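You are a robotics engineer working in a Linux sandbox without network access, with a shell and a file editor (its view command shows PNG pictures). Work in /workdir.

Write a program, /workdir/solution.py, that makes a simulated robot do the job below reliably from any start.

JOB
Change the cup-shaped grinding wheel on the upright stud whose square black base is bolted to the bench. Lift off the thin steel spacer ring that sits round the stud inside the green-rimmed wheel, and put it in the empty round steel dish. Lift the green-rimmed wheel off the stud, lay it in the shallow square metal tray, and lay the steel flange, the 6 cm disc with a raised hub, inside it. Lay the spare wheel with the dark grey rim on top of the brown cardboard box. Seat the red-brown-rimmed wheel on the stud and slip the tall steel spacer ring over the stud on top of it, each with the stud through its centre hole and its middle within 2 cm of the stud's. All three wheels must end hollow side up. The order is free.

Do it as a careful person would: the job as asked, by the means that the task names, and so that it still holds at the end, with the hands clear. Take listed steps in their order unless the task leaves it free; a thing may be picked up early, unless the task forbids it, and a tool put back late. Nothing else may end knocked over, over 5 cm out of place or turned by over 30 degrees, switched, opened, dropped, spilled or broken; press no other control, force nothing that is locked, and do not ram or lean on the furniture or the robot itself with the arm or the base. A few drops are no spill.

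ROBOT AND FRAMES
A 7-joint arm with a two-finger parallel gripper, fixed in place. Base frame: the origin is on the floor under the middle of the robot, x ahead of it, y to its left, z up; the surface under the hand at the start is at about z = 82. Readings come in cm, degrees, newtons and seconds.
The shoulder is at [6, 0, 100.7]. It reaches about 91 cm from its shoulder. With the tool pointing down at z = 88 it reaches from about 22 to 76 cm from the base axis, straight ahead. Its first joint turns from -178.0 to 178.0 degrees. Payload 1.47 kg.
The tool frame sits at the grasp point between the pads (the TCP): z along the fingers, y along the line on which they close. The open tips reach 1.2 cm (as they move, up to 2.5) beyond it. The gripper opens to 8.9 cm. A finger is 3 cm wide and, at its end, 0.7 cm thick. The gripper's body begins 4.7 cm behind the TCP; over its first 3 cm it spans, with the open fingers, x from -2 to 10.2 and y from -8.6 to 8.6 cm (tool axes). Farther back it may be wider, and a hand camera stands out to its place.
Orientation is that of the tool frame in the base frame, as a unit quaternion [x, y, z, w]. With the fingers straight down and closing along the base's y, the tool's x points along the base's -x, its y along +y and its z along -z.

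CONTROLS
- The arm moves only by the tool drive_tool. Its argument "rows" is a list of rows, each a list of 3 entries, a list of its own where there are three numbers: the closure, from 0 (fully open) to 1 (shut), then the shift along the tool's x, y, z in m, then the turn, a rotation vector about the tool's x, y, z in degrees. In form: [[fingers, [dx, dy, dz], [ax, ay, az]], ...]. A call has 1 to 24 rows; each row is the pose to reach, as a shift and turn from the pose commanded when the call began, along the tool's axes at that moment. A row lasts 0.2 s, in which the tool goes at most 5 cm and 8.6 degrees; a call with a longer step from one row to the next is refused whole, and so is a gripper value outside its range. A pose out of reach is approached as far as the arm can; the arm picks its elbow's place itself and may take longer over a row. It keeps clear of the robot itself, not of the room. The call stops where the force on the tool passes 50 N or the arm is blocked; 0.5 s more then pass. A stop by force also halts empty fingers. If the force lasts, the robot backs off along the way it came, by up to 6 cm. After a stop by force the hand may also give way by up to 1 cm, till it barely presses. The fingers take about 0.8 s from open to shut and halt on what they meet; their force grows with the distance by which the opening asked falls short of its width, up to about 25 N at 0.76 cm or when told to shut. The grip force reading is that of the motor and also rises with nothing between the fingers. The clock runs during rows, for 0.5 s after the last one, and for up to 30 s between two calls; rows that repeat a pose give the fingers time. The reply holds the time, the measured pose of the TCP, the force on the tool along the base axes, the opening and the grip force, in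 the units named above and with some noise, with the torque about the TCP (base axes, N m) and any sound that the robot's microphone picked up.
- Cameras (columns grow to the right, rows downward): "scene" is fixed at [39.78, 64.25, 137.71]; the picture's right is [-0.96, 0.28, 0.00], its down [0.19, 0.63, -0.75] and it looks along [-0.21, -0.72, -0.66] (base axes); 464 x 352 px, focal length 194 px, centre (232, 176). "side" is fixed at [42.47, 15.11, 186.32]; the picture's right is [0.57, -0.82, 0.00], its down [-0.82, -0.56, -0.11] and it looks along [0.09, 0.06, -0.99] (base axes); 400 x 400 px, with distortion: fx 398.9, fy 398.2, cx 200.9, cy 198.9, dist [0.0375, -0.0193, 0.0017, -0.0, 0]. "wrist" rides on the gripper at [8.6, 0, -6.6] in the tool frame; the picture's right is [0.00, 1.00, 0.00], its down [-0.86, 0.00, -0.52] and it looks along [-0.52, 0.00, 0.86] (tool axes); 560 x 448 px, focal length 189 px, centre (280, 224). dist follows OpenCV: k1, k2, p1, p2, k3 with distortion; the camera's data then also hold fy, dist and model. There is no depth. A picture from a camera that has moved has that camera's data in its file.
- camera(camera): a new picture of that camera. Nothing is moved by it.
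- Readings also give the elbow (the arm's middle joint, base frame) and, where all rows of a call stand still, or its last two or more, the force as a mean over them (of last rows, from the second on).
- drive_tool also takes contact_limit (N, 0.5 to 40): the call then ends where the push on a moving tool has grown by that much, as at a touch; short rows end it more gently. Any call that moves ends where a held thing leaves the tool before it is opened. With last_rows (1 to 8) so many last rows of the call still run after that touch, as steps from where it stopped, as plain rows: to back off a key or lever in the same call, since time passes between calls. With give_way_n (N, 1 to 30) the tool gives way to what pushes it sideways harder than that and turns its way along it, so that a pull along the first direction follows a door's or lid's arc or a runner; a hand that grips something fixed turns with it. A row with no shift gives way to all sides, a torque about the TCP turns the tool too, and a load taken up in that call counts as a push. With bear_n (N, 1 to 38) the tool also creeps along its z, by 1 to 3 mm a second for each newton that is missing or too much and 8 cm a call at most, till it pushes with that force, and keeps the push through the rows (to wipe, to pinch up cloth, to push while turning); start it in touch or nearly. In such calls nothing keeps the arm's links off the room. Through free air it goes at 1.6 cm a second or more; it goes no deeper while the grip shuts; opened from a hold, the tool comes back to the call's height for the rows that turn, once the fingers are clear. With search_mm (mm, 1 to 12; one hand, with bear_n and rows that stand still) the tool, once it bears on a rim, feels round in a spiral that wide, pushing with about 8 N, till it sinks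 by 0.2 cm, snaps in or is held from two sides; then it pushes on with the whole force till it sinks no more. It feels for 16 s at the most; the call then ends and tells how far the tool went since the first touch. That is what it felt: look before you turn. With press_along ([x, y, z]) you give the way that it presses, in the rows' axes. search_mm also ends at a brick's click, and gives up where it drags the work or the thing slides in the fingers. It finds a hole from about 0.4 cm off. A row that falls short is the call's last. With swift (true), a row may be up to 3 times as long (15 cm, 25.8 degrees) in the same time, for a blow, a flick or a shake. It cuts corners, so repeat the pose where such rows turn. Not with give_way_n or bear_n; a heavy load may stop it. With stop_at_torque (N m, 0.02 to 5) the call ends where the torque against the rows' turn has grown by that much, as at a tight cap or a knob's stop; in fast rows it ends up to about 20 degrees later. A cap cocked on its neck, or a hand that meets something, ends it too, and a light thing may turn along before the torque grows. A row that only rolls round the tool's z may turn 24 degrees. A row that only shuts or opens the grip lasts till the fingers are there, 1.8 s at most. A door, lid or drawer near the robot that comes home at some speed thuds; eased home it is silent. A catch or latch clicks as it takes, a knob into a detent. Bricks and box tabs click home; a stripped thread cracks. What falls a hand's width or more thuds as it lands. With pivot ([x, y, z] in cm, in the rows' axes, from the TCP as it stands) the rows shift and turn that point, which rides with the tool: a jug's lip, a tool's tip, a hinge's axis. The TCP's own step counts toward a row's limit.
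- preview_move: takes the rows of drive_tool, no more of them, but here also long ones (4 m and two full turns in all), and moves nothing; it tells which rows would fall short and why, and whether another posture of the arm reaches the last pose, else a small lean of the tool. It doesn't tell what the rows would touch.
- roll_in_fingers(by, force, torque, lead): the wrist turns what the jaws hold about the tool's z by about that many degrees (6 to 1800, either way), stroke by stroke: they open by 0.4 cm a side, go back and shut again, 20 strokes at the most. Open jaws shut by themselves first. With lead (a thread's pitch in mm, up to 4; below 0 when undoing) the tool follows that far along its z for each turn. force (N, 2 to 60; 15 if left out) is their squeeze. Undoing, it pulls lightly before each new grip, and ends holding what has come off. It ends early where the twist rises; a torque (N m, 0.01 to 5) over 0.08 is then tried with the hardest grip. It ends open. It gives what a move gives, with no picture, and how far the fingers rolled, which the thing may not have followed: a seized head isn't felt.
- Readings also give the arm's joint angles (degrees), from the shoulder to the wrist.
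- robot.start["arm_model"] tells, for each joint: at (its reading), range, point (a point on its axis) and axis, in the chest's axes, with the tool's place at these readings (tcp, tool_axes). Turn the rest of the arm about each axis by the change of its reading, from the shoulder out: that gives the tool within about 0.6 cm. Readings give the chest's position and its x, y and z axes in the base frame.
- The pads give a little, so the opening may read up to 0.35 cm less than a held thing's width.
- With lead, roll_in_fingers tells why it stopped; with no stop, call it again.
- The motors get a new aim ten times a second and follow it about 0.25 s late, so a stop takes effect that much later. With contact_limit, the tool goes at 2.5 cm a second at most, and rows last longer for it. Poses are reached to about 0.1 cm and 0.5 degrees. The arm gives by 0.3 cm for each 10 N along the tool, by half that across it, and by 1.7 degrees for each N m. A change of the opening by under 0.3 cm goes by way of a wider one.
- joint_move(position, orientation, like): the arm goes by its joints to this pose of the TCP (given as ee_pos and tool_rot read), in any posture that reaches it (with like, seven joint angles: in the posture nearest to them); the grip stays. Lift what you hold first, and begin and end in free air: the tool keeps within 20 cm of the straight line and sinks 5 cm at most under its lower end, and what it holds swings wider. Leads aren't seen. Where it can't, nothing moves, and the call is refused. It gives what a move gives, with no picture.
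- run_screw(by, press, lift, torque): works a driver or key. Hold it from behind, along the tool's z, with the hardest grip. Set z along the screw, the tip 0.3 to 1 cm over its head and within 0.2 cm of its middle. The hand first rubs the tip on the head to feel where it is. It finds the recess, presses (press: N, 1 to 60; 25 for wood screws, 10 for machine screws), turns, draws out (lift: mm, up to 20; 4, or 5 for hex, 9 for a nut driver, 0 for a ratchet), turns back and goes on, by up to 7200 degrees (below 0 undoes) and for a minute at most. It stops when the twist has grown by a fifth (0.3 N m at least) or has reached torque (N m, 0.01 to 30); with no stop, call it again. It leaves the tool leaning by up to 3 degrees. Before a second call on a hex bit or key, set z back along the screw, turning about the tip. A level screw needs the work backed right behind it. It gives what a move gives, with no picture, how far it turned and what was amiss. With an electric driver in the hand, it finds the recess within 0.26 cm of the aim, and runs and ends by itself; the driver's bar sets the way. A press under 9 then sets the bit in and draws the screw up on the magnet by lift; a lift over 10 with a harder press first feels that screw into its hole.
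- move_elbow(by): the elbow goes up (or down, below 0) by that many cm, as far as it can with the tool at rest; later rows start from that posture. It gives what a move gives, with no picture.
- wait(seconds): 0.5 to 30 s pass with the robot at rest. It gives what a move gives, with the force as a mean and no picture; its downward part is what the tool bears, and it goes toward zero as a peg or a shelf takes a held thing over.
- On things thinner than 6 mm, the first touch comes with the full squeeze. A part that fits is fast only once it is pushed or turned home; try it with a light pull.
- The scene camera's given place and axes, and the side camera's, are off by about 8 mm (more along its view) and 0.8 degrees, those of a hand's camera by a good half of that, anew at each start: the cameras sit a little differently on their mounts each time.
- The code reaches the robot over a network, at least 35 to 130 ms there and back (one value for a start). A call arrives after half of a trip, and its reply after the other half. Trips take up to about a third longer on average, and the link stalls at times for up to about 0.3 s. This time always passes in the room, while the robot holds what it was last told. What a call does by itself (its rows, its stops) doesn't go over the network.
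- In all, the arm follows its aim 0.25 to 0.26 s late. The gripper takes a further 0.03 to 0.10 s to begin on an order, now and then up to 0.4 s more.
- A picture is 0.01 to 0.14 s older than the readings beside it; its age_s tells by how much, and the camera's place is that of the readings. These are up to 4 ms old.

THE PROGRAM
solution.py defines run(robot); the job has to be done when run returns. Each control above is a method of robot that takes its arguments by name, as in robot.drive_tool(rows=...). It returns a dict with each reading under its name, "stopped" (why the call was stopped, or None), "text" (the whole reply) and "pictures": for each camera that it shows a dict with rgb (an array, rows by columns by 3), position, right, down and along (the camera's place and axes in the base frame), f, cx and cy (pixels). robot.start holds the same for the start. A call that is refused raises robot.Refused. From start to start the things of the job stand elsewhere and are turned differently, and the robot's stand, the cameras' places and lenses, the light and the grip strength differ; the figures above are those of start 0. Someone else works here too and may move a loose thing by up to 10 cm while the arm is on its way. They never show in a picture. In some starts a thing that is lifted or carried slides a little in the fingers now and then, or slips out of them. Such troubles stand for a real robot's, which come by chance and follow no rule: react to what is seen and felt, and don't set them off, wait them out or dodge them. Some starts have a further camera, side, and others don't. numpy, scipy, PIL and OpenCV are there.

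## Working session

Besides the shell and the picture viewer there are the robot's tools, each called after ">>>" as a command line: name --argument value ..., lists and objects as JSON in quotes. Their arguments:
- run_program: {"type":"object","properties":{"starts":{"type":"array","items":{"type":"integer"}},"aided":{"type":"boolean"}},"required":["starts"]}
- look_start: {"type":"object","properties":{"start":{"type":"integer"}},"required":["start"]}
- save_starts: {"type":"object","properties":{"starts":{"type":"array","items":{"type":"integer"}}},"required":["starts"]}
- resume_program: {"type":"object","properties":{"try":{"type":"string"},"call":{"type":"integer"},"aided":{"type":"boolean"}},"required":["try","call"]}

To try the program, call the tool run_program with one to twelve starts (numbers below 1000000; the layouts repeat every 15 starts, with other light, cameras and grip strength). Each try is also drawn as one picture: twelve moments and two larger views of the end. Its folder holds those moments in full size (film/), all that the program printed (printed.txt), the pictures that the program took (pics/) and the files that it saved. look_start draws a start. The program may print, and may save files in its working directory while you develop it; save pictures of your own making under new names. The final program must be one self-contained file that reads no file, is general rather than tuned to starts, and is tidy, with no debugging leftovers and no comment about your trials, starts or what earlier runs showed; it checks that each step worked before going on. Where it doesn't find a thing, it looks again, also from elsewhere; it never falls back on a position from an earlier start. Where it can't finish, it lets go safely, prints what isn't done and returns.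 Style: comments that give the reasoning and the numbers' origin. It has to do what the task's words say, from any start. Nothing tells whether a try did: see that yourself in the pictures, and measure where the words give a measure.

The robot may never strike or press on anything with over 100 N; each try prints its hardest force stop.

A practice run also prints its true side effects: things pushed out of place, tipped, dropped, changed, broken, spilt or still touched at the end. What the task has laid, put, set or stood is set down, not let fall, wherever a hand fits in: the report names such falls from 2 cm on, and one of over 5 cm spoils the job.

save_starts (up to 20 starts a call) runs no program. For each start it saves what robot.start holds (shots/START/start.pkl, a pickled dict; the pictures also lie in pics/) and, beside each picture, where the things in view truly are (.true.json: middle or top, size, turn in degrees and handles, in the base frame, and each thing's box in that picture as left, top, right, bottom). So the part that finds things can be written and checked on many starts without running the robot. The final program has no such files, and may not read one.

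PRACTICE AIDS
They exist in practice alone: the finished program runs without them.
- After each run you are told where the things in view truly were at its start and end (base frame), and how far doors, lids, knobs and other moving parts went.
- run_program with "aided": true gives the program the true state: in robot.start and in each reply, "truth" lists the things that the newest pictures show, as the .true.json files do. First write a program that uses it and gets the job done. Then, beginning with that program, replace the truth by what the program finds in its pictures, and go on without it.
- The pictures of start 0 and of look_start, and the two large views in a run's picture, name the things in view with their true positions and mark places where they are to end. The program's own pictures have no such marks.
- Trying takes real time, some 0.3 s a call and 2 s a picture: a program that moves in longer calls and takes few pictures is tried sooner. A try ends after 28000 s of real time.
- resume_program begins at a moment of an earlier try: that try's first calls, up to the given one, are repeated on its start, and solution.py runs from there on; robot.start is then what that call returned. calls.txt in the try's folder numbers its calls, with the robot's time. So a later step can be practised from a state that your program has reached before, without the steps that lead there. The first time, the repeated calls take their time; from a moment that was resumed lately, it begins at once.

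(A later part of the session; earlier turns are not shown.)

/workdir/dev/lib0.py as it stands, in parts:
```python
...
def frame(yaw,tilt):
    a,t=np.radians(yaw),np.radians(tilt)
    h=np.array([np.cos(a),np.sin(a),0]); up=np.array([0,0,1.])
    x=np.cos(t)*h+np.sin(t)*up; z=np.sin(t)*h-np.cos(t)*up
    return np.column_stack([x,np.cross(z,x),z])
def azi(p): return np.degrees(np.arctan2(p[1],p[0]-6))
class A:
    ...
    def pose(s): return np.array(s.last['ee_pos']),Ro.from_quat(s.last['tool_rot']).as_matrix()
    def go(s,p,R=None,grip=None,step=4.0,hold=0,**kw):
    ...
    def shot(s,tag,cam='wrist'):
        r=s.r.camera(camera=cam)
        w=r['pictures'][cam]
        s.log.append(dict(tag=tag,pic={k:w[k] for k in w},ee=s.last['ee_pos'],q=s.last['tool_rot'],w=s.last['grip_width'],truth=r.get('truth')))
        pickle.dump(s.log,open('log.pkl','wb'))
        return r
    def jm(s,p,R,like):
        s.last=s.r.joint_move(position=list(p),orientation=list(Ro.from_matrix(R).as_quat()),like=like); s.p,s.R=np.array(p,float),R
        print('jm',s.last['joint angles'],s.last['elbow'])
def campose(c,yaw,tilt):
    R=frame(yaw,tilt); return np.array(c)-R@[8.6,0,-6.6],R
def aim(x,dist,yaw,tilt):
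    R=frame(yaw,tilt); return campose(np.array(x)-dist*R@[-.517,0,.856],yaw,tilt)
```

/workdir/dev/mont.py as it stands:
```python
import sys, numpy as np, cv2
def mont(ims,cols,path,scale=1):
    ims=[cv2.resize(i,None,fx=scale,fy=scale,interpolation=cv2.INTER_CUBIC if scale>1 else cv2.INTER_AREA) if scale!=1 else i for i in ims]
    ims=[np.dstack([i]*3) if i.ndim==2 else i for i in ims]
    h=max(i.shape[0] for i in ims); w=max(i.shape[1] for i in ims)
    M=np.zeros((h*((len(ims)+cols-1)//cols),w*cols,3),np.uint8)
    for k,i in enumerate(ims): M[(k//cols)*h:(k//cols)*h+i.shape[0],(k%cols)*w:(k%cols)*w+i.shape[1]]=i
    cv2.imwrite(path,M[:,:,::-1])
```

View /workdir/v/a.png

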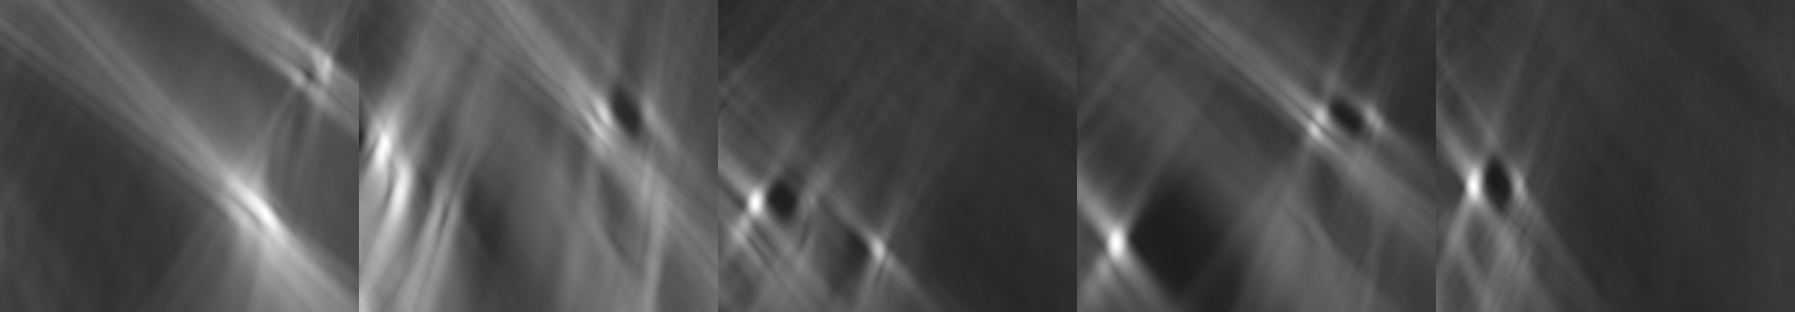

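```bash
cd /workdir; cat > dev/aided.py <<'E'
B=82.
def tipreach(w): return 1.25+np.sqrt(5.5**2-(3.55-(8.88-w)/2)**2)-4.2
def closure(w): return float(np.clip(1-w/8.88,0,1))
def stretch(p,R):
    v=np.array(p)-24.7*R[:,2]-[6,0,100.7]; a=v@R[:,2]
    return np.hypot(a,np.linalg.norm(v-a*R[:,2])-7.6)
def need(xy,z):
    for t in range(0,45):
        if stretch([xy[0],xy[1],z],frame(azi(xy),t))<63.2: return t
def fine(a,p,R):
    for k in range(3):
        q,Rm=a.pose(); e=np.array(p)-q
        if np.linalg.norm(e)<.04: break
        a.go(a.p+e,hold=1)
    print('   fine',k,np.round(a.pose()[0]-p,2))
def truth(a,tag):
    r=a.shot(tag); a.T.extend(r['truth']); return r['truth']
def near(a,name,xy,h=None):
    c=[t for t in a.T if t['name']==name and (h is None or abs(max(t['size'][2],0)-h)<.3)]
    return min(c[::-1],key=lambda t:np.hypot(t['centre'][0]-xy[0],t['centre'][1]-xy[1])//11)
def show(ts,names=('cup wheel','spacer ring','wheel flange')):
    print('   TRUE',[(t['name'][:6],t['centre'],t['tilt']) for t in ts if t['name'] in names])
def run(robot):
    a=A(robot); a.T=list(robot.start['truth'])
    a.go([a.p[0],a.p[1],118],grip=1)
    first=True
    for az,r,h,dy,tl in [(60,38,42,0,25),(45,60,38,-20,31),(25,35,42,20,10),(15,62,38,15,40),(-10,36,42,0,25),(-22,58,38,25,15)]:
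        p,R=campose([6+r*np.cos(np.radians(az)),r*np.sin(np.radians(az)),B+h],az+dy,tl)
        if first: a.jm(p,R,[az,-20,0,70,0,60,0]); first=False
        else: a.go(p,R)
        if a.last['elbow'][2]<122: a.last=robot.move_elbow(by=30)
        truth(a,'survey')
    get=lambda n,f=lambda t:True:[t for t in a.T if t['name']==n and f(t)][-1]
    green=get('cup wheel',lambda t:t['centre'][2]>86); stud=green['centre'][:2]
    W={tuple(t['centre']):t for t in a.T if t['name']=='cup wheel' and t['centre'][2]<86}
    def redness(t):
        o=[]
        for l in a.log:
            w=l['pic']; th=np.linspace(0,6.28,30)
            X=np.c_[t['centre'][0]+4.6*np.cos(th),t['centre'][1]+4.6*np.sin(th),0*th+85.3]-w['position']
            u=(X@w['right']/(X@w['along'])*w['f']+280).astype(int); v=(X@w['down']/(X@w['along'])*w['f']+224).astype(int)
            ok=(u>0)&(u<559)&(v>0)&(v<350); c=w['rgb'][v[ok],u[ok]].astype(float); o+=list(c[:,0]-c[:,1])
        return np.mean(o)
    grey,red=sorted(W.values(),key=redness)[::len(W)-1]
    thin=get('spacer ring',lambda t:t['size'][2]<1); tall=get('spacer ring',lambda t:t['size'][2]>1)
    tray=get('weighing tray')
    jobs=[('thin',thin,get('steel parts dish'),.3),('green',green,tray,.2),('flange',get('wheel flange'),tray,1.1),
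          ('red',red,None,4.0),('tall',tall,None,4.9),('grey',grey,get('wheel box'),4.5)]
    for name,t,dest,dz in jobs:
      for attempt in range(3):
        print('=====',name,attempt)
        t=near(a,t['name'],t['centre'],t['size'][2] if t['name']=='spacer ring' and t['tilt']<10 else None)
        dxy=stud if dest is None else near(a,dest['name'],dest['centre'])['centre'][:2]
        tilt=max(need(t['centre'],96),need(dxy,96),6); wheel=t['name']=='cup wheel'
        def grasp(xyz,yaw):
            R=frame(yaw,tilt); h=frame(yaw,0)[:,0]; s,c=np.sin(np.radians(tilt)),np.cos(np.radians(tilt))
            low,w,fwd={'thin':(.12,3.6,.5),'flange':(.75,3.9,.7),'tall':(.5,3.6,0)}.get(name,(1.25,1.2,s/c))
            tip=np.array(xyz)+[0,0,low+1.5*s]+fwd*h+(side*4.45*R[:,1] if wheel else 0)
            return tip-tipreach(w)*R[:,2],R
        base=lambda t:[t['centre'][0],t['centre'][1],t['foot_top_z'][0]]
        yaw=azi(t['centre']); side=1
        if wheel:
            others=[u['centre'] for u in a.T if 'centre' in u and u['centre'][2]>82 and np.hypot(*(np.array(u['centre'])-t['centre'])[:2])>3]
            side=max((1,-1),key=lambda s:min(np.hypot(*(np.array(t['centre'])+s*7*frame(yaw,0)[:,1]-o)[:2]) for o in others))
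        if name=='tall' and np.hypot(*(np.array(t['centre'][:2])-stud))<12:
            d=np.array(t['centre'][:2])-stud; yaw+=np.clip((np.degrees(np.arctan2(d[1],d[0]))-yaw+180)%360-180,-65,65)
        op=closure(3.0 if wheel else 5.2 if name!='thin' else 4.9)
        a.go([a.p[0],a.p[1],max(a.p[2],96)])
        for k in range(3):
            p,R=grasp(base(t),yaw); back=-2*frame(azi(p),0)[:,0]*(abs(yaw-azi(t['centre']))>30)
            a.go(np.r_[p[:2],96]+back,R,grip=op)
            if a.last['elbow'][2]<120: a.last=robot.move_elbow(by=30)
            truth(a,('hover',name)); t2=near(a,t['name'],t['centre'],t['size'][2] if t['name']=='spacer ring' else None)
            moved=np.linalg.norm(np.array(t2['centre'])-t['centre']); t=t2
            if moved<.5: break
            print('MOVED',moved)
        p,R=grasp(base(t),yaw); up=p+[0,0,t['size'][2]+.6]
        a.go(up,R); fine(a,up,R); show(truth(a,('low',name)))
        a.go(a.p+p-up,step=.4,contact_limit=4); fine(a,p,R)
        a.go(a.p,grip=1,hold=0); print(a.last['wrist_torque']); show(truth(a,('gripped',name)))
        a.go([a.p[0],a.p[1],p[2]+3.5],step=1); a.go(np.r_[a.p[:2],96]+back,step=2,hold=2); print(a.last['wrist_torque']); show(truth(a,('lifted',name)))
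        yaw=azi(dxy)
        if np.hypot(dxy[0]-6,dxy[1])<32 and tilt>8: yaw+=60
        lost=a.last['grip_width']<.3
        if not lost:
            p,R=grasp([*dxy,B+dz],yaw)
            a.go([p[0],p[1],96],R,step=3); print(a.last['text'].split('\n')[-1]); show(truth(a,('carried',name)))
            lost=a.last['grip_width']<.3 or a.last['stopped']
        if lost:
            print('LOST'); a.last=robot.wait(seconds=1); a.go(a.p+[0,0,6],grip=0); show(truth(a,('lost',name))); t=dict(t,centre=list(a.p)); continue
        if a.last['elbow'][2]<120: a.last=robot.move_elbow(by=30)
        if dest: dxy=near(a,dest['name'],dest['centre'])['centre'][:2]
        q=[*dxy,B+dz]
        if name=='green': q=np.array(q)-side*.35*R[:,1]
        p,R=grasp(q,yaw); up=p+[0,0,3.3 if name in('red','flange','green') else 2.6 if name=='tall' else 4.5 if name=='thin' else 1.5]
        a.go(up,R,step=2); fine(a,up,R); show(truth(a,('above',name)))
        a.go(a.p+p-up-[0,0,.5],step=.25,contact_limit=3); print('   stop height',round(a.pose()[0][2]-p[2],2)); show(truth(a,('down',name)))
        a.go(a.p,grip=closure(a.last['grip_width']+1.0),hold=0)
        a.go([a.p[0],a.p[1],a.p[2]+3],step=1,contact_limit=5); a.go([a.p[0],a.p[1],96]); show(truth(a,('left',name)))
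        break
    a.go([45,15,112],frame(20,25),grip=1); truth(a,'end')
E
cat dev/lib0.py dev/aided.py > solution.py
```

```text
(no output)
```

>>> run_program --starts '[0]' --aided true

```text
start 0: the program crashed; ended at 1 s after 2 calls; force stops 0; side effects: none; picture: runs/004_start0/film.png
truly, at the start (base frame, cm): spacer ring middle [71.0, 25.0, 87.3], turned -90.0 degrees; steel parts dish middle [29.0, 8.4, 84.1], turned 153.0 degrees; cup wheel middle [71.0, 25.0, 87.6], turned -90.0 degrees; weighing tray middle [44.3, 36.7, 82.9], turned 171.0 degrees; wheel flange middle [35.6, 24.4, 82.8], turned 103.0 degrees; cup wheel middle [23.8, 25.0, 83.6], turned -90.0 degrees; wheel box middle [25.5, 40.3, 84.2], turned -108.0 degrees; cup wheel middle [47.7, 14.7, 83.6], turned -178.0 degrees; mounting stud seat top [71.0, 25.0, 86.0], turned -90.0 degrees; spacer ring middle [57.3, 41.8, 83.0], turned -57.0 degrees; felt dauber middle [35.0, 63.0, 86.2], turned -90.0 degrees; sponge middle [44.3, 52.0, 83.6]; degreaser bottle trigger middle [35.0, 75.9, 100.0], turned to -0.0 degrees (shut 0.0, open 20.0); degreaser bottle middle [35.0, 72.8, 93.2], turned -90.0 degrees; left bench drawer middle [37.3, 31.0, 70.9], slid to 0.0 (shut 0.0, open 36.0)
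truly, at the end (base frame, cm): spacer ring middle [71.0, 25.0, 87.3], turned -90.0 degrees; steel parts dish middle [29.0, 8.4, 84.1], turned 153.0 degrees; cup wheel middle [71.0, 25.0, 87.6], turned -90.0 degrees; weighing tray middle [44.3, 36.7, 82.9], turned 171.0 degrees; wheel flange middle [35.6, 24.4, 82.8], turned 103.0 degrees; cup wheel middle [23.8, 25.0, 83.6], turned -90.0 degrees; wheel box middle [25.5, 40.3, 84.2], turned -108.0 degrees; cup wheel middle [47.7, 14.7, 83.6], turned -178.0 degrees; mounting stud seat top [71.0, 25.0, 86.0], turned -90.0 degrees; spacer ring middle [57.3, 41.8, 83.0], turned -57.0 degrees; degreaser bottle trigger middle [35.0, 75.9, 100.0], turned to -0.0 degrees (shut 0.0, open 20.0); felt dauber middle [35.0, 63.0, 86.2], turned -90.0 degrees; sponge middle [44.3, 52.0, 83.6]; degreaser bottle middle [35.0, 72.8, 93.2], turned -90.0 degrees
truly, parts that move: degreaser bottle trigger turns from 0 (shut) to 20 (open) degrees: -0 at the start, -0 to -0 on the way, -0 at the end; left bench drawer slides from 0 (shut) to 360 (open) mm: 0 at the start, 0 to 0 on the way, 0 at the end
go [ 23.83  42.93 118.  ] err [0.03 0.06 0.16] [0.   0.11 0.  ] None F [0.4, -0.1, 0.5] w 0.6 2.6 el 129.99
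Traceback (most recent call last):
  File "solution.py", line 71, in run
    if first: a.jm(p,R,[az,-20,0,70,0,60,0]); first=False
              ~~~~^^^^^^^^^^^^^^^^^^^^^^^^^^
  File "solution.py", line 37, in jm
    s.last=s.r.joint_move(position=list(p),orientation=list(Ro.from_matrix(R).as_quat()),like=like); s.p,s.R=np.array(p,float),R
           ~~~~~~~~~~~~~~^^^^^^^^^^^^^^^^^^^^^^^^^^^^^^^^^^^^^^^^^^^^^^^^^^^^^^^^^^^^^^^^^^^^^^^^^^
Refused: it found no way there; nothing moved
```

```bash
cd /workdir; python3 - <<'E'
s=open('dev/aided.py').read()
s=s.replace("        if first: a.jm(p,R,[az,-20,0,70,0,60,0]); first=False\n        else: a.go(p,R)\n","        a.go(p,R)\n")
s=s.replace("    first=True\n","    a.go([42,10 if a.p[1]>0 else -5,118],frame(100*np.sign(azi(a.p)-a.last['joint angles'][6]),0)); a.last=robot.move_elbow(by=30)\n    a.go(a.p,frame(20,0))\n")
open('dev/aided.py','w').write(s)
E
cat dev/lib0.py dev/aided.py > solution.py
```

```text
(no output)
```

>>> run_program --starts '[0]' --aided true

```text
start 0: the program ran to its end; ended at 212 s after 194 calls; force stops 0; side effects: none; picture: runs/005_start0/film.png
truly, at the start (base frame, cm): spacer ring middle [71.0, 25.0, 87.3], turned -90.0 degrees; steel parts dish middle [29.0, 8.4, 84.1], turned 153.0 degrees; cup wheel middle [71.0, 25.0, 87.6], turned -90.0 degrees; weighing tray middle [44.3, 36.7, 82.9], turned 171.0 degrees; wheel flange middle [35.6, 24.4, 82.8], turned 103.0 degrees; cup wheel middle [23.8, 25.0, 83.6], turned -90.0 degrees; wheel box middle [25.5, 40.3, 84.2], turned -108.0 degrees; cup wheel middle [47.7, 14.7, 83.6], turned -178.0 degrees; mounting stud seat top [71.0, 25.0, 86.0], turned -90.0 degrees; spacer ring middle [57.3, 41.8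, 83.0], turned -57.0 degrees; felt dauber middle [35.0, 63.0, 86.2], turned -90.0 degrees; sponge middle [44.3, 52.0, 83.6]; degreaser bottle trigger middle [35.0, 75.9, 100.0], turned to -0.0 degrees (shut 0.0, open 20.0); degreaser bottle middle [35.0, 72.8, 93.2], turned -90.0 degrees; left bench drawer middle [37.3, 31.0, 70.9], slid to 0.0 (shut 0.0, open 36.0)
truly, at the end (base frame, cm): spacer ring middle [28.9, 8.3, 83.8], turned -90.0 degrees; steel parts dish middle [29.0, 8.4, 84.1], turned 153.0 degrees; cup wheel middle [44.3, 37.0, 84.0], turned -69.0 degrees; weighing tray middle [44.3, 36.7, 82.9], turned 171.0 degrees; wheel flange middle [44.4, 36.9, 84.1], turned 108.0 degrees; cup wheel middle [25.4, 40.1, 88.1], turned -82.0 degrees; wheel box middle [25.5, 40.3, 84.2], turned -108.0 degrees; cup wheel middle [71.0, 25.0, 87.6], turned -172.0 degrees; mounting stud seat top [71.0, 25.0, 86.0], turned -90.0 degrees; spacer ring middle [70.8, 25.1, 89.3], turned -79.0 degrees; knurled flange nut middle [63.8, -1.0, 84.4], turned -90.0 degrees
truly, parts that move: degreaser bottle trigger turns from 0 (shut) to 20 (open) degrees: -0 at the start, -0 to -0 on the way, -0 at the end; left bench drawer slides from 0 (shut) to 360 (open) mm: 0 at the start, 0 to 0 on the way, 0 at the end; near grinder main switch turns from 0 (shut) to 90 (open) degrees: 0 at the start, 0 to 0 on the way, 0 at the end; near grinder start button slides from 0 (shut) to 4 (open) mm: -0 at the start, -0 to -0 on the way, -0 at the end; near grinder stop button slides from 0 (shut) to 4 (open) mm: -0 at the start, -0 to -0 on the way, -0 at the end
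 -2.4] w 1.18 24.9 el 127.51
[0.04, 0.08, 0.02]
   TRUE [('spacer', [28.9, 8.3, 83.8], 0), ('cup wh', [44.3, 37.0, 84.0], 0), ('wheel ', [44.4, 36.9, 84.1], 0), ('cup wh', [23.6, 25.0, 93.5], 0), ('cup wh', [71.0, 25.0, 87.6], 0), ('spacer', [70.8, 25.1, 89.3], 17)]
go [21.42 42.09 96.  ] err [ 0.04  0.43 -0.19] [ 0.02  0.18 -0.46] None F [-1.1, 0.3, -2.2] w 1.18 24.6 el 130.61
chest axes: [[1.0, 0.0, 0.0], [0.0, 1.0, 0.0], [0.0, 0.0, 1.0]]
   TRUE [('spacer', [28.9, 8.3, 83.8], 0), ('cup wh', [44.3, 37.0, 84.0], 0), ('wheel ', [44.4, 36.9, 84.1], 0), ('cup wh', [25.4, 40.6, 93.5], 0), ('cup wh', [71.0, 25.0, 87.6], 0), ('spacer', [70.8, 25.1, 89.3], 17)]
go [21.42 42.09 91.94] err [ 0.1   0.26 -0.2 ] [-0.07  0.12 -0.62] None F [0.1, 0.0, -2.0] w 1.18 25.2 el 130.28
go [21.33 41.84 92.13] err [ 0.1   0.32 -0.16] [-0.07  0.12 -0.62] None F [0.4, -0.6, -2.5] w 1.18 24.6 el 130.37
go [21.32 41.77 92.1 ] err [ 0.16  0.28 -0.12] [-0.07  0.12 -0.62] None F [-0.4, -0.5, -2.3] w 1.18 24.9 el 130.22
go [21.27 41.81 92.05] err [ 0.13  0.27 -0.15] [-0.07  0.12 -0.62] None F [0.6, -0.7, -2.8] w 1.18 24.7 el 130.53
   fine 2 [-0.02 -0.01 -0.04]
   TRUE [('spacer', [28.9, 8.3, 83.8], 0), ('cup wh', [44.3, 37.0, 84.0], 0), ('wheel ', [44.4, 36.9, 84.1], 0), ('cup wh', [25.3, 40.2, 89.6], 0), ('cup wh', [71.0, 25.0, 87.6], 0), ('spacer', [70.8, 25.1, 89.3], 17)]
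go [21.27 41.81 90.05] err [0.2  0.23 0.43] [ 0.09  0.08 -0.61] stopped in row 8: the force on the tool changed by as much as was asked; the commanded pose now lies on the row's line, as far along as the tool got F [-0.5, -0.2, -2.5] w 1.18 24.9 el 130.65
   stop height 0.04
   TRUE [('spacer', [28.9, 8.3, 83.8], 0), ('cup wh', [44.3, 37.0, 84.0], 0), ('wheel ', [44.4, 36.9, 84.1], 0), ('cup wh', [25.4, 40.1, 88.2], 0), ('cup wh', [71.0, 25.0, 87.6], 0), ('spacer', [70.8, 25.1, 89.3], 17)]
go [21.47 42.04 90.48] err [0.02 0.05 0.05] [0. 0. 0.] None F [0.0, 0.5, 0.3] w 2.17 0.1 el 130.23
go [21.47 42.04 93.48] err [0.01 0.08 0.06] [0. 0. 0.] None F [0.8, -0.5, -0.5] w 2.17 0.1 el 130.21
go [21.47 42.04 96.  ] err [0.   0.12 0.12] [-0.16  0.04 -0.01] None F [0.5, 1.3, -0.2] w 2.17 0.1 el 130.6
   TRUE [('spacer', [28.9, 8.3, 83.8], 0), ('cup wh', [44.3, 37.0, 84.0], 0), ('wheel ', [44.4, 36.9, 84.1], 0), ('cup wh', [25.4, 40.1, 88.1], 0), ('cup wh', [71.0, 25.0, 87.6], 0), ('spacer', [70.8, 25.1, 89.3], 17)]
go [ 45.  15. 112.] err [-0.03 -0.06  0.38] [-0.49  0.06  0.3 ] None F [1.0, 0.2, -0.1] w 0.0 19.7 el 128.66
```

```bash
cd /workdir; cat > dev/brief.py <<'E'
import sys,re
for l in open(sys.argv[1]):
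    l=l.rstrip()
    if l.startswith('go'):
        if 'None' in l and '-v' not in sys.argv: 
            last=l; continue
        print(re.sub(r'stopped in row (\d+): (.{25}).*? F ',r'STOP\1 \2 F ',l)[:170])
    elif 'TRUE' in l:
        cur=eval(l.split('TRUE')[1]); prev=globals().get('prev',[])
        ch=[c for c in cur if c not in prev]; prev=prev+cur
        if ch: print('    ',ch,last.split('F ')[-1])
    elif 'chest' not in l: print(l[:170])
E
python3 dev/brief.py runs/005_start0/printed.txt | head -90; python3 -c "
import sys; sys.path.insert(0,'dev')
from mont import *
import pickle
L=pickle.load(open('runs/005_start0/log.pkl','rb'))
mont([l['pic']['rgb'][100:380,140:420] for l in L if l['tag'][0] in ('low','lifted','above','down','left') and l['tag'][1] in('thin','flange','red','tall')],5,'v/a.png',1.3)
"
```

```text
===== thin 0
   fine 2 [-0.03 -0.02  0.06]
     [('spacer', [71.0, 25.0, 87.3], 0), ('cup wh', [71.0, 25.0, 87.6], 0), ('wheel ', [35.6, 24.4, 82.8], 0), ('cup wh', [23.8, 25.0, 83.6], 0), ('cup wh', [47.7, 14.7, 83.6], 0), ('spacer', [57.3, 41.8, 83.0], 0)] [-0.2, 0.3, -0.5] w 4.89 0.1 el 117.17
   fine 2 [-0.02 -0.02 -0.06]
[-0.02, -0.01, 0.02]
[0.01, 0.01, 0.0]
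     [('spacer', [71.1, 25.0, 93.7], 0)] [-0.6, 0.5, 0.1] w 3.56 24.6 el 116.82
     [('spacer', [29.0, 8.5, 93.8], 0)] [-0.2, -0.2, -0.6] w 3.56 24.8 el 121.58
   fine 2 [0.02 0.14 0.05]
     [('spacer', [29.0, 8.5, 87.3], 0)] [-1.0, 1.1, -1.1] w 3.56 24.4 el 122.93
go [29.23  8.48 84.56] err [-0.12 -0.07  1.51] [-0.    0.06  0.13] STOP16 the force on the tool cha F [-0.7, -0.3, -0.5] w 3.56 24.9 el 124.48
   stop height 1.03
     [('spacer', [28.9, 8.3, 83.8], 0)] [-1.0, 1.1, -1.1] w 3.56 24.4 el 122.93
===== green 0
   fine 2 [ 0.01 -0.02  0.02]
   fine 2 [-0.02 -0.01  0.  ]
[0.09, 0.15, 0.08]
     [('cup wh', [71.0, 25.0, 87.7], 0)] [-2.8, 0.2, -0.2] w 1.15 25.3 el 117.05
[-0.13, -0.04, 0.03]
     [('cup wh', [71.0, 25.0, 93.6], 1)] [0.5, 0.5, -1.7] w 1.15 24.8 el 117.68
     [('cup wh', [44.6, 36.9, 93.6], 1)] [0.0, -0.1, -2.7] w 1.15 24.7 el 128.95
   fine 2 [-0.01  0.03  0.  ]
     [('cup wh', [44.2, 37.0, 87.1], 1)] [0.6, 0.0, -2.3] w 1.15 24.9 el 127.94
go [46.78 33.59 85.67] err [ 0.21 -0.01  0.78] [-0.23  0.46 -0.42] STOP15 the force on the tool cha F [-0.3, 0.9, -2.7] w 1.15 24.5 el 127.58
   stop height 0.31
     [('cup wh', [44.2, 37.0, 84.1], 1)] [0.6, 0.0, -2.3] w 1.15 24.9 el 127.94
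     [('cup wh', [44.2, 37.0, 84.0], 0)] [0.1, 0.6, -0.5] w 2.16 0.1 el 129.2
===== flange 0
   fine 2 [-0.13  0.03  0.11]
   fine 2 [-0.1  -0.04 -0.04]
[0.02, 0.07, -0.03]
[0.03, -0.03, 0.0]
     [('wheel ', [35.4, 24.4, 93.5], 0)] [-0.3, 0.2, -2.2] w 3.76 24.9 el 130.04
     [('wheel ', [44.1, 36.9, 93.4], 0)] [0.4, -0.4, -2.3] w 3.76 25.0 el 128.98
   fine 0 [0.02 0.02 0.01]
     [('wheel ', [44.4, 36.8, 87.3], 0)] [0.3, -0.3, -2.6] w 3.76 24.6 el 128.22
go [44.62 37.01 85.94] err [-0.03  0.14  0.68] [ 0.29 -0.56  0.01] STOP16 the force on the tool cha F [0.7, 0.2, -1.6] w 3.76 24.5 el 127.29
   stop height 0.18
     [('cup wh', [44.3, 37.0, 84.0], 0), ('wheel ', [44.4, 36.9, 84.1], 0)] [0.3, -0.3, -2.6] w 3.76 24.6 el 128.22
===== red 0
   fine 2 [ 0.04 -0.07 -0.04]
   fine 2 [ 0.11 -0.03  0.03]
[0.09, 0.11, 0.05]
     [('cup wh', [47.8, 14.6, 83.7], 0)] [-0.1, 0.6, 0.4] w 1.12 25.3 el 129.65
[-0.14, -0.02, -0.01]
     [('cup wh', [47.9, 14.6, 93.5], 2)] [0.0, -0.2, -3.1] w 1.12 24.9 el 130.34
     [('cup wh', [71.0, 25.1, 93.3], 2)] [0.2, 0.9, -1.9] w 1.12 24.9 el 117.55
   fine 2 [-0.01 -0.04 -0.02]
     [('cup wh', [71.1, 24.9, 90.8], 2)] [-0.2, 0.9, -2.6] w 1.12 25.3 el 117.64
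go [72.4  20.78 89.63] err [0.07 0.   3.3 ] [ 0.06 -0.05  0.19] STOP3 the force on the tool cha F [0.0, 0.0, -2.4] w 1.12 25.1 el 117.59
   stop height 2.99
     [('cup wh', [71.1, 24.9, 90.5], 2)] [-0.2, 0.9, -2.6] w 1.12 25.3 el 117.64
     [('cup wh', [71.4, 24.8, 90.0], 15)] [0.2, 0.2, 0.8] w 2.09 0.1 el 117.17
===== tall 0
   fine 2 [-0.03  0.07  0.12]
   fine 1 [-0.02  0.02  0.02]
[0.01, 0.01, 0.0]
[0.0, -0.01, 0.0]
     [('spacer', [57.2, 41.8, 93.9], 0)] [0.6, 0.6, -0.4] w 3.56 24.4 el 121.93
     [('cup wh', [71.4, 24.8, 90.0], 16), ('spacer', [70.8, 25.2, 93.9], 3)] [0.4, 0.3, -1.4] w 3.56 24.1 el 118.0
   fine 2 [-0.03 -0.02  0.  ]
     [('spacer', [70.9, 25.0, 90.5], 3)] [-0.2, -0.6, -1.7] w 3.56 24.7 el 117.84
go [70.78 24.89 89.43] err [-0.1   0.08  2.55] [-0.22  0.13  0.42] STOP5 the force on the tool cha F [0.3, -0.2, 0.4] w 3.56 25.1 el 117.91
   stop height 1.96
     [('spacer', [70.9, 25.1, 89.8], 2)] [-0.2, -0.6, -1.7] w 3.56 24.7 el 117.84
     [('spacer', [70.8, 25.1, 89.3], 17)] [-0.8, -0.1, -0.3] w 4.61 0.0 el 117.78
===== grey 0
   fine 2 [-0.02 -0.03  0.03]
   fine 1 [ 0.02 -0.    0.02]
[0.19, -0.16, 0.04]
     [('cup wh', [23.7, 24.9, 83.7], 0)] [0.2, -0.6, 1.1] w 1.18 24.9 el 129.22
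[0.04, 0.08, 0.02]
     [('cup wh', [23.6, 25.0, 93.5], 0)] [0.3, 0.2, -2.4] w 1.18 24.9 el 127.51
     [('cup wh', [25.4, 40.6, 93.5], 0)] [-1.1, 0.3, -2.2] w 1.18 24.6 el 130.61
   fine 2 [-0.02 -0.01 -0.04]
     [('cup wh', [25.3, 40.2, 89.6], 0)] [0.6, -0.7, -2.8] w 1.18 24.7 el 130.53
go [21.27 41.81 90.05] err [0.2  0.23 0.43] [ 0.09  0.08 -0.61] STOP8 the force on the tool cha F [-0.5, -0.2, -2.5] w 1.18 24.9 el 130.65
   stop height 0.04
     [('cup wh', [25.4, 40.1, 88.2], 0)] [0.6, -0.7, -2.8] w 1.18 24.7 el 130.53
     [('cup wh', [25.4, 40.1, 88.1], 0)] [0.5, 1.3, -0.2] w 2.17 0.1 el 130.6
```

View /workdir/v/a.png

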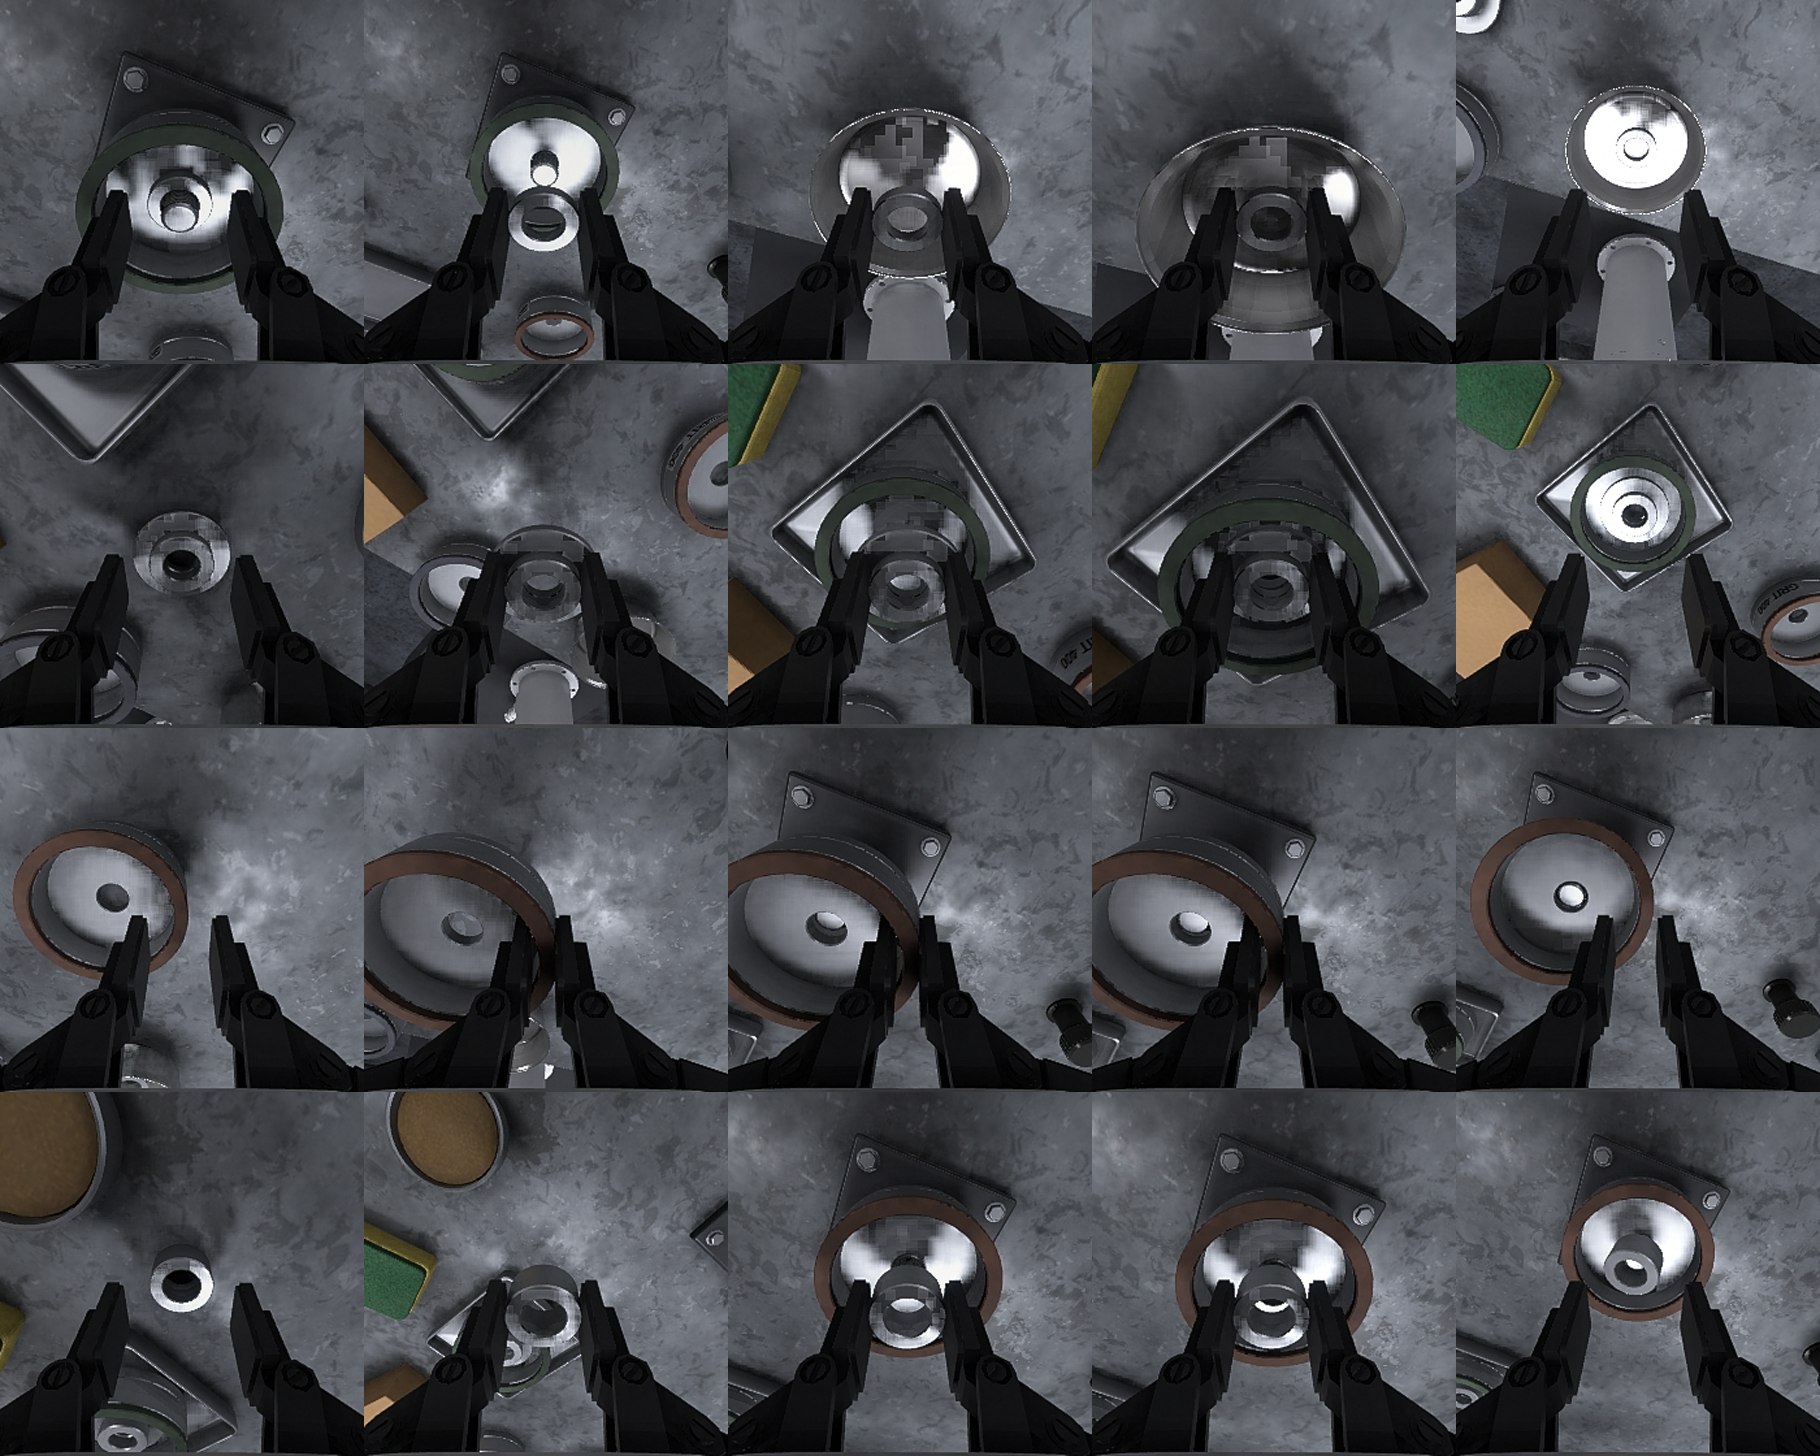

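```bash
cd /workdir; python3 - <<'E'
s=open('dev/aided.py').read()
s=s.replace("get('steel parts dish'),.3)","get('steel parts dish'),1.4)").replace("4.5 if name=='thin'","3.3 if name=='thin'").replace("tray,.2)","tray,.35)").replace("tray,1.1)","tray,1.25)")
s=s.replace("""        a.go(a.p,grip=closure(a.last['grip_width']+1.0),hold=0)
""","""        for k in range(3):
            if dest is None and a.pose()[0][2]-p[2]>.4:
                t0=a.last['clock']
                a.last=robot.drive_tool(rows=[[1,[0,0,0],[0,0,0]]]*3,bear_n=8,search_mm=4,press_along=list(a.R.T@[0,0,-1]))
                a.p,a.R=a.pose(); print('SEARCH',round(a.last['clock']-t0,1),np.round(a.p-p,2),a.last['ft_force'],a.last['stopped'],a.last['text'].split('chest axes')[-1][55:]); show(truth(a,('searched',name)))
        a.go(a.p,grip=closure(a.last['grip_width']+1.0),hold=0)
""")
s=s.replace("""show(truth(a,('carried',name)))
            lost""","""show(truth(a,('carried',name)))
            lost""")
s=s.replace("        if dest: dxy=near","        if dest is None: a.shot('stud')\n        if dest: dxy=near")
s=s.replace("        print('=====',name,attempt)\n","""        print('=====',name,attempt)
        if dest and attempt==0 and name!='flange':
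            d=near(a,dest['name'],dest['centre'])['centre']; a.go([a.p[0],a.p[1],max(a.p[2],96)]); a.go(*aim(d,22,azi(d),max(10,need(d,100))),grip=.3); truth(a,('dest',name))
        if name=='red' and attempt==0:
            a.go([a.p[0],a.p[1],max(a.p[2],96)])
            for tl,ds in((15,15),(31,13)): a.go(*aim([*stud,88.8],ds,azi(stud),tl),grip=.3); truth(a,('stud',name))
""")
open('dev/aided.py','w').write(s)
E
sed -i 's/l\[:170\]/l[:330]/' dev/brief.py
cat dev/lib0.py dev/aided.py > solution.py
```

```text
(no output)
```

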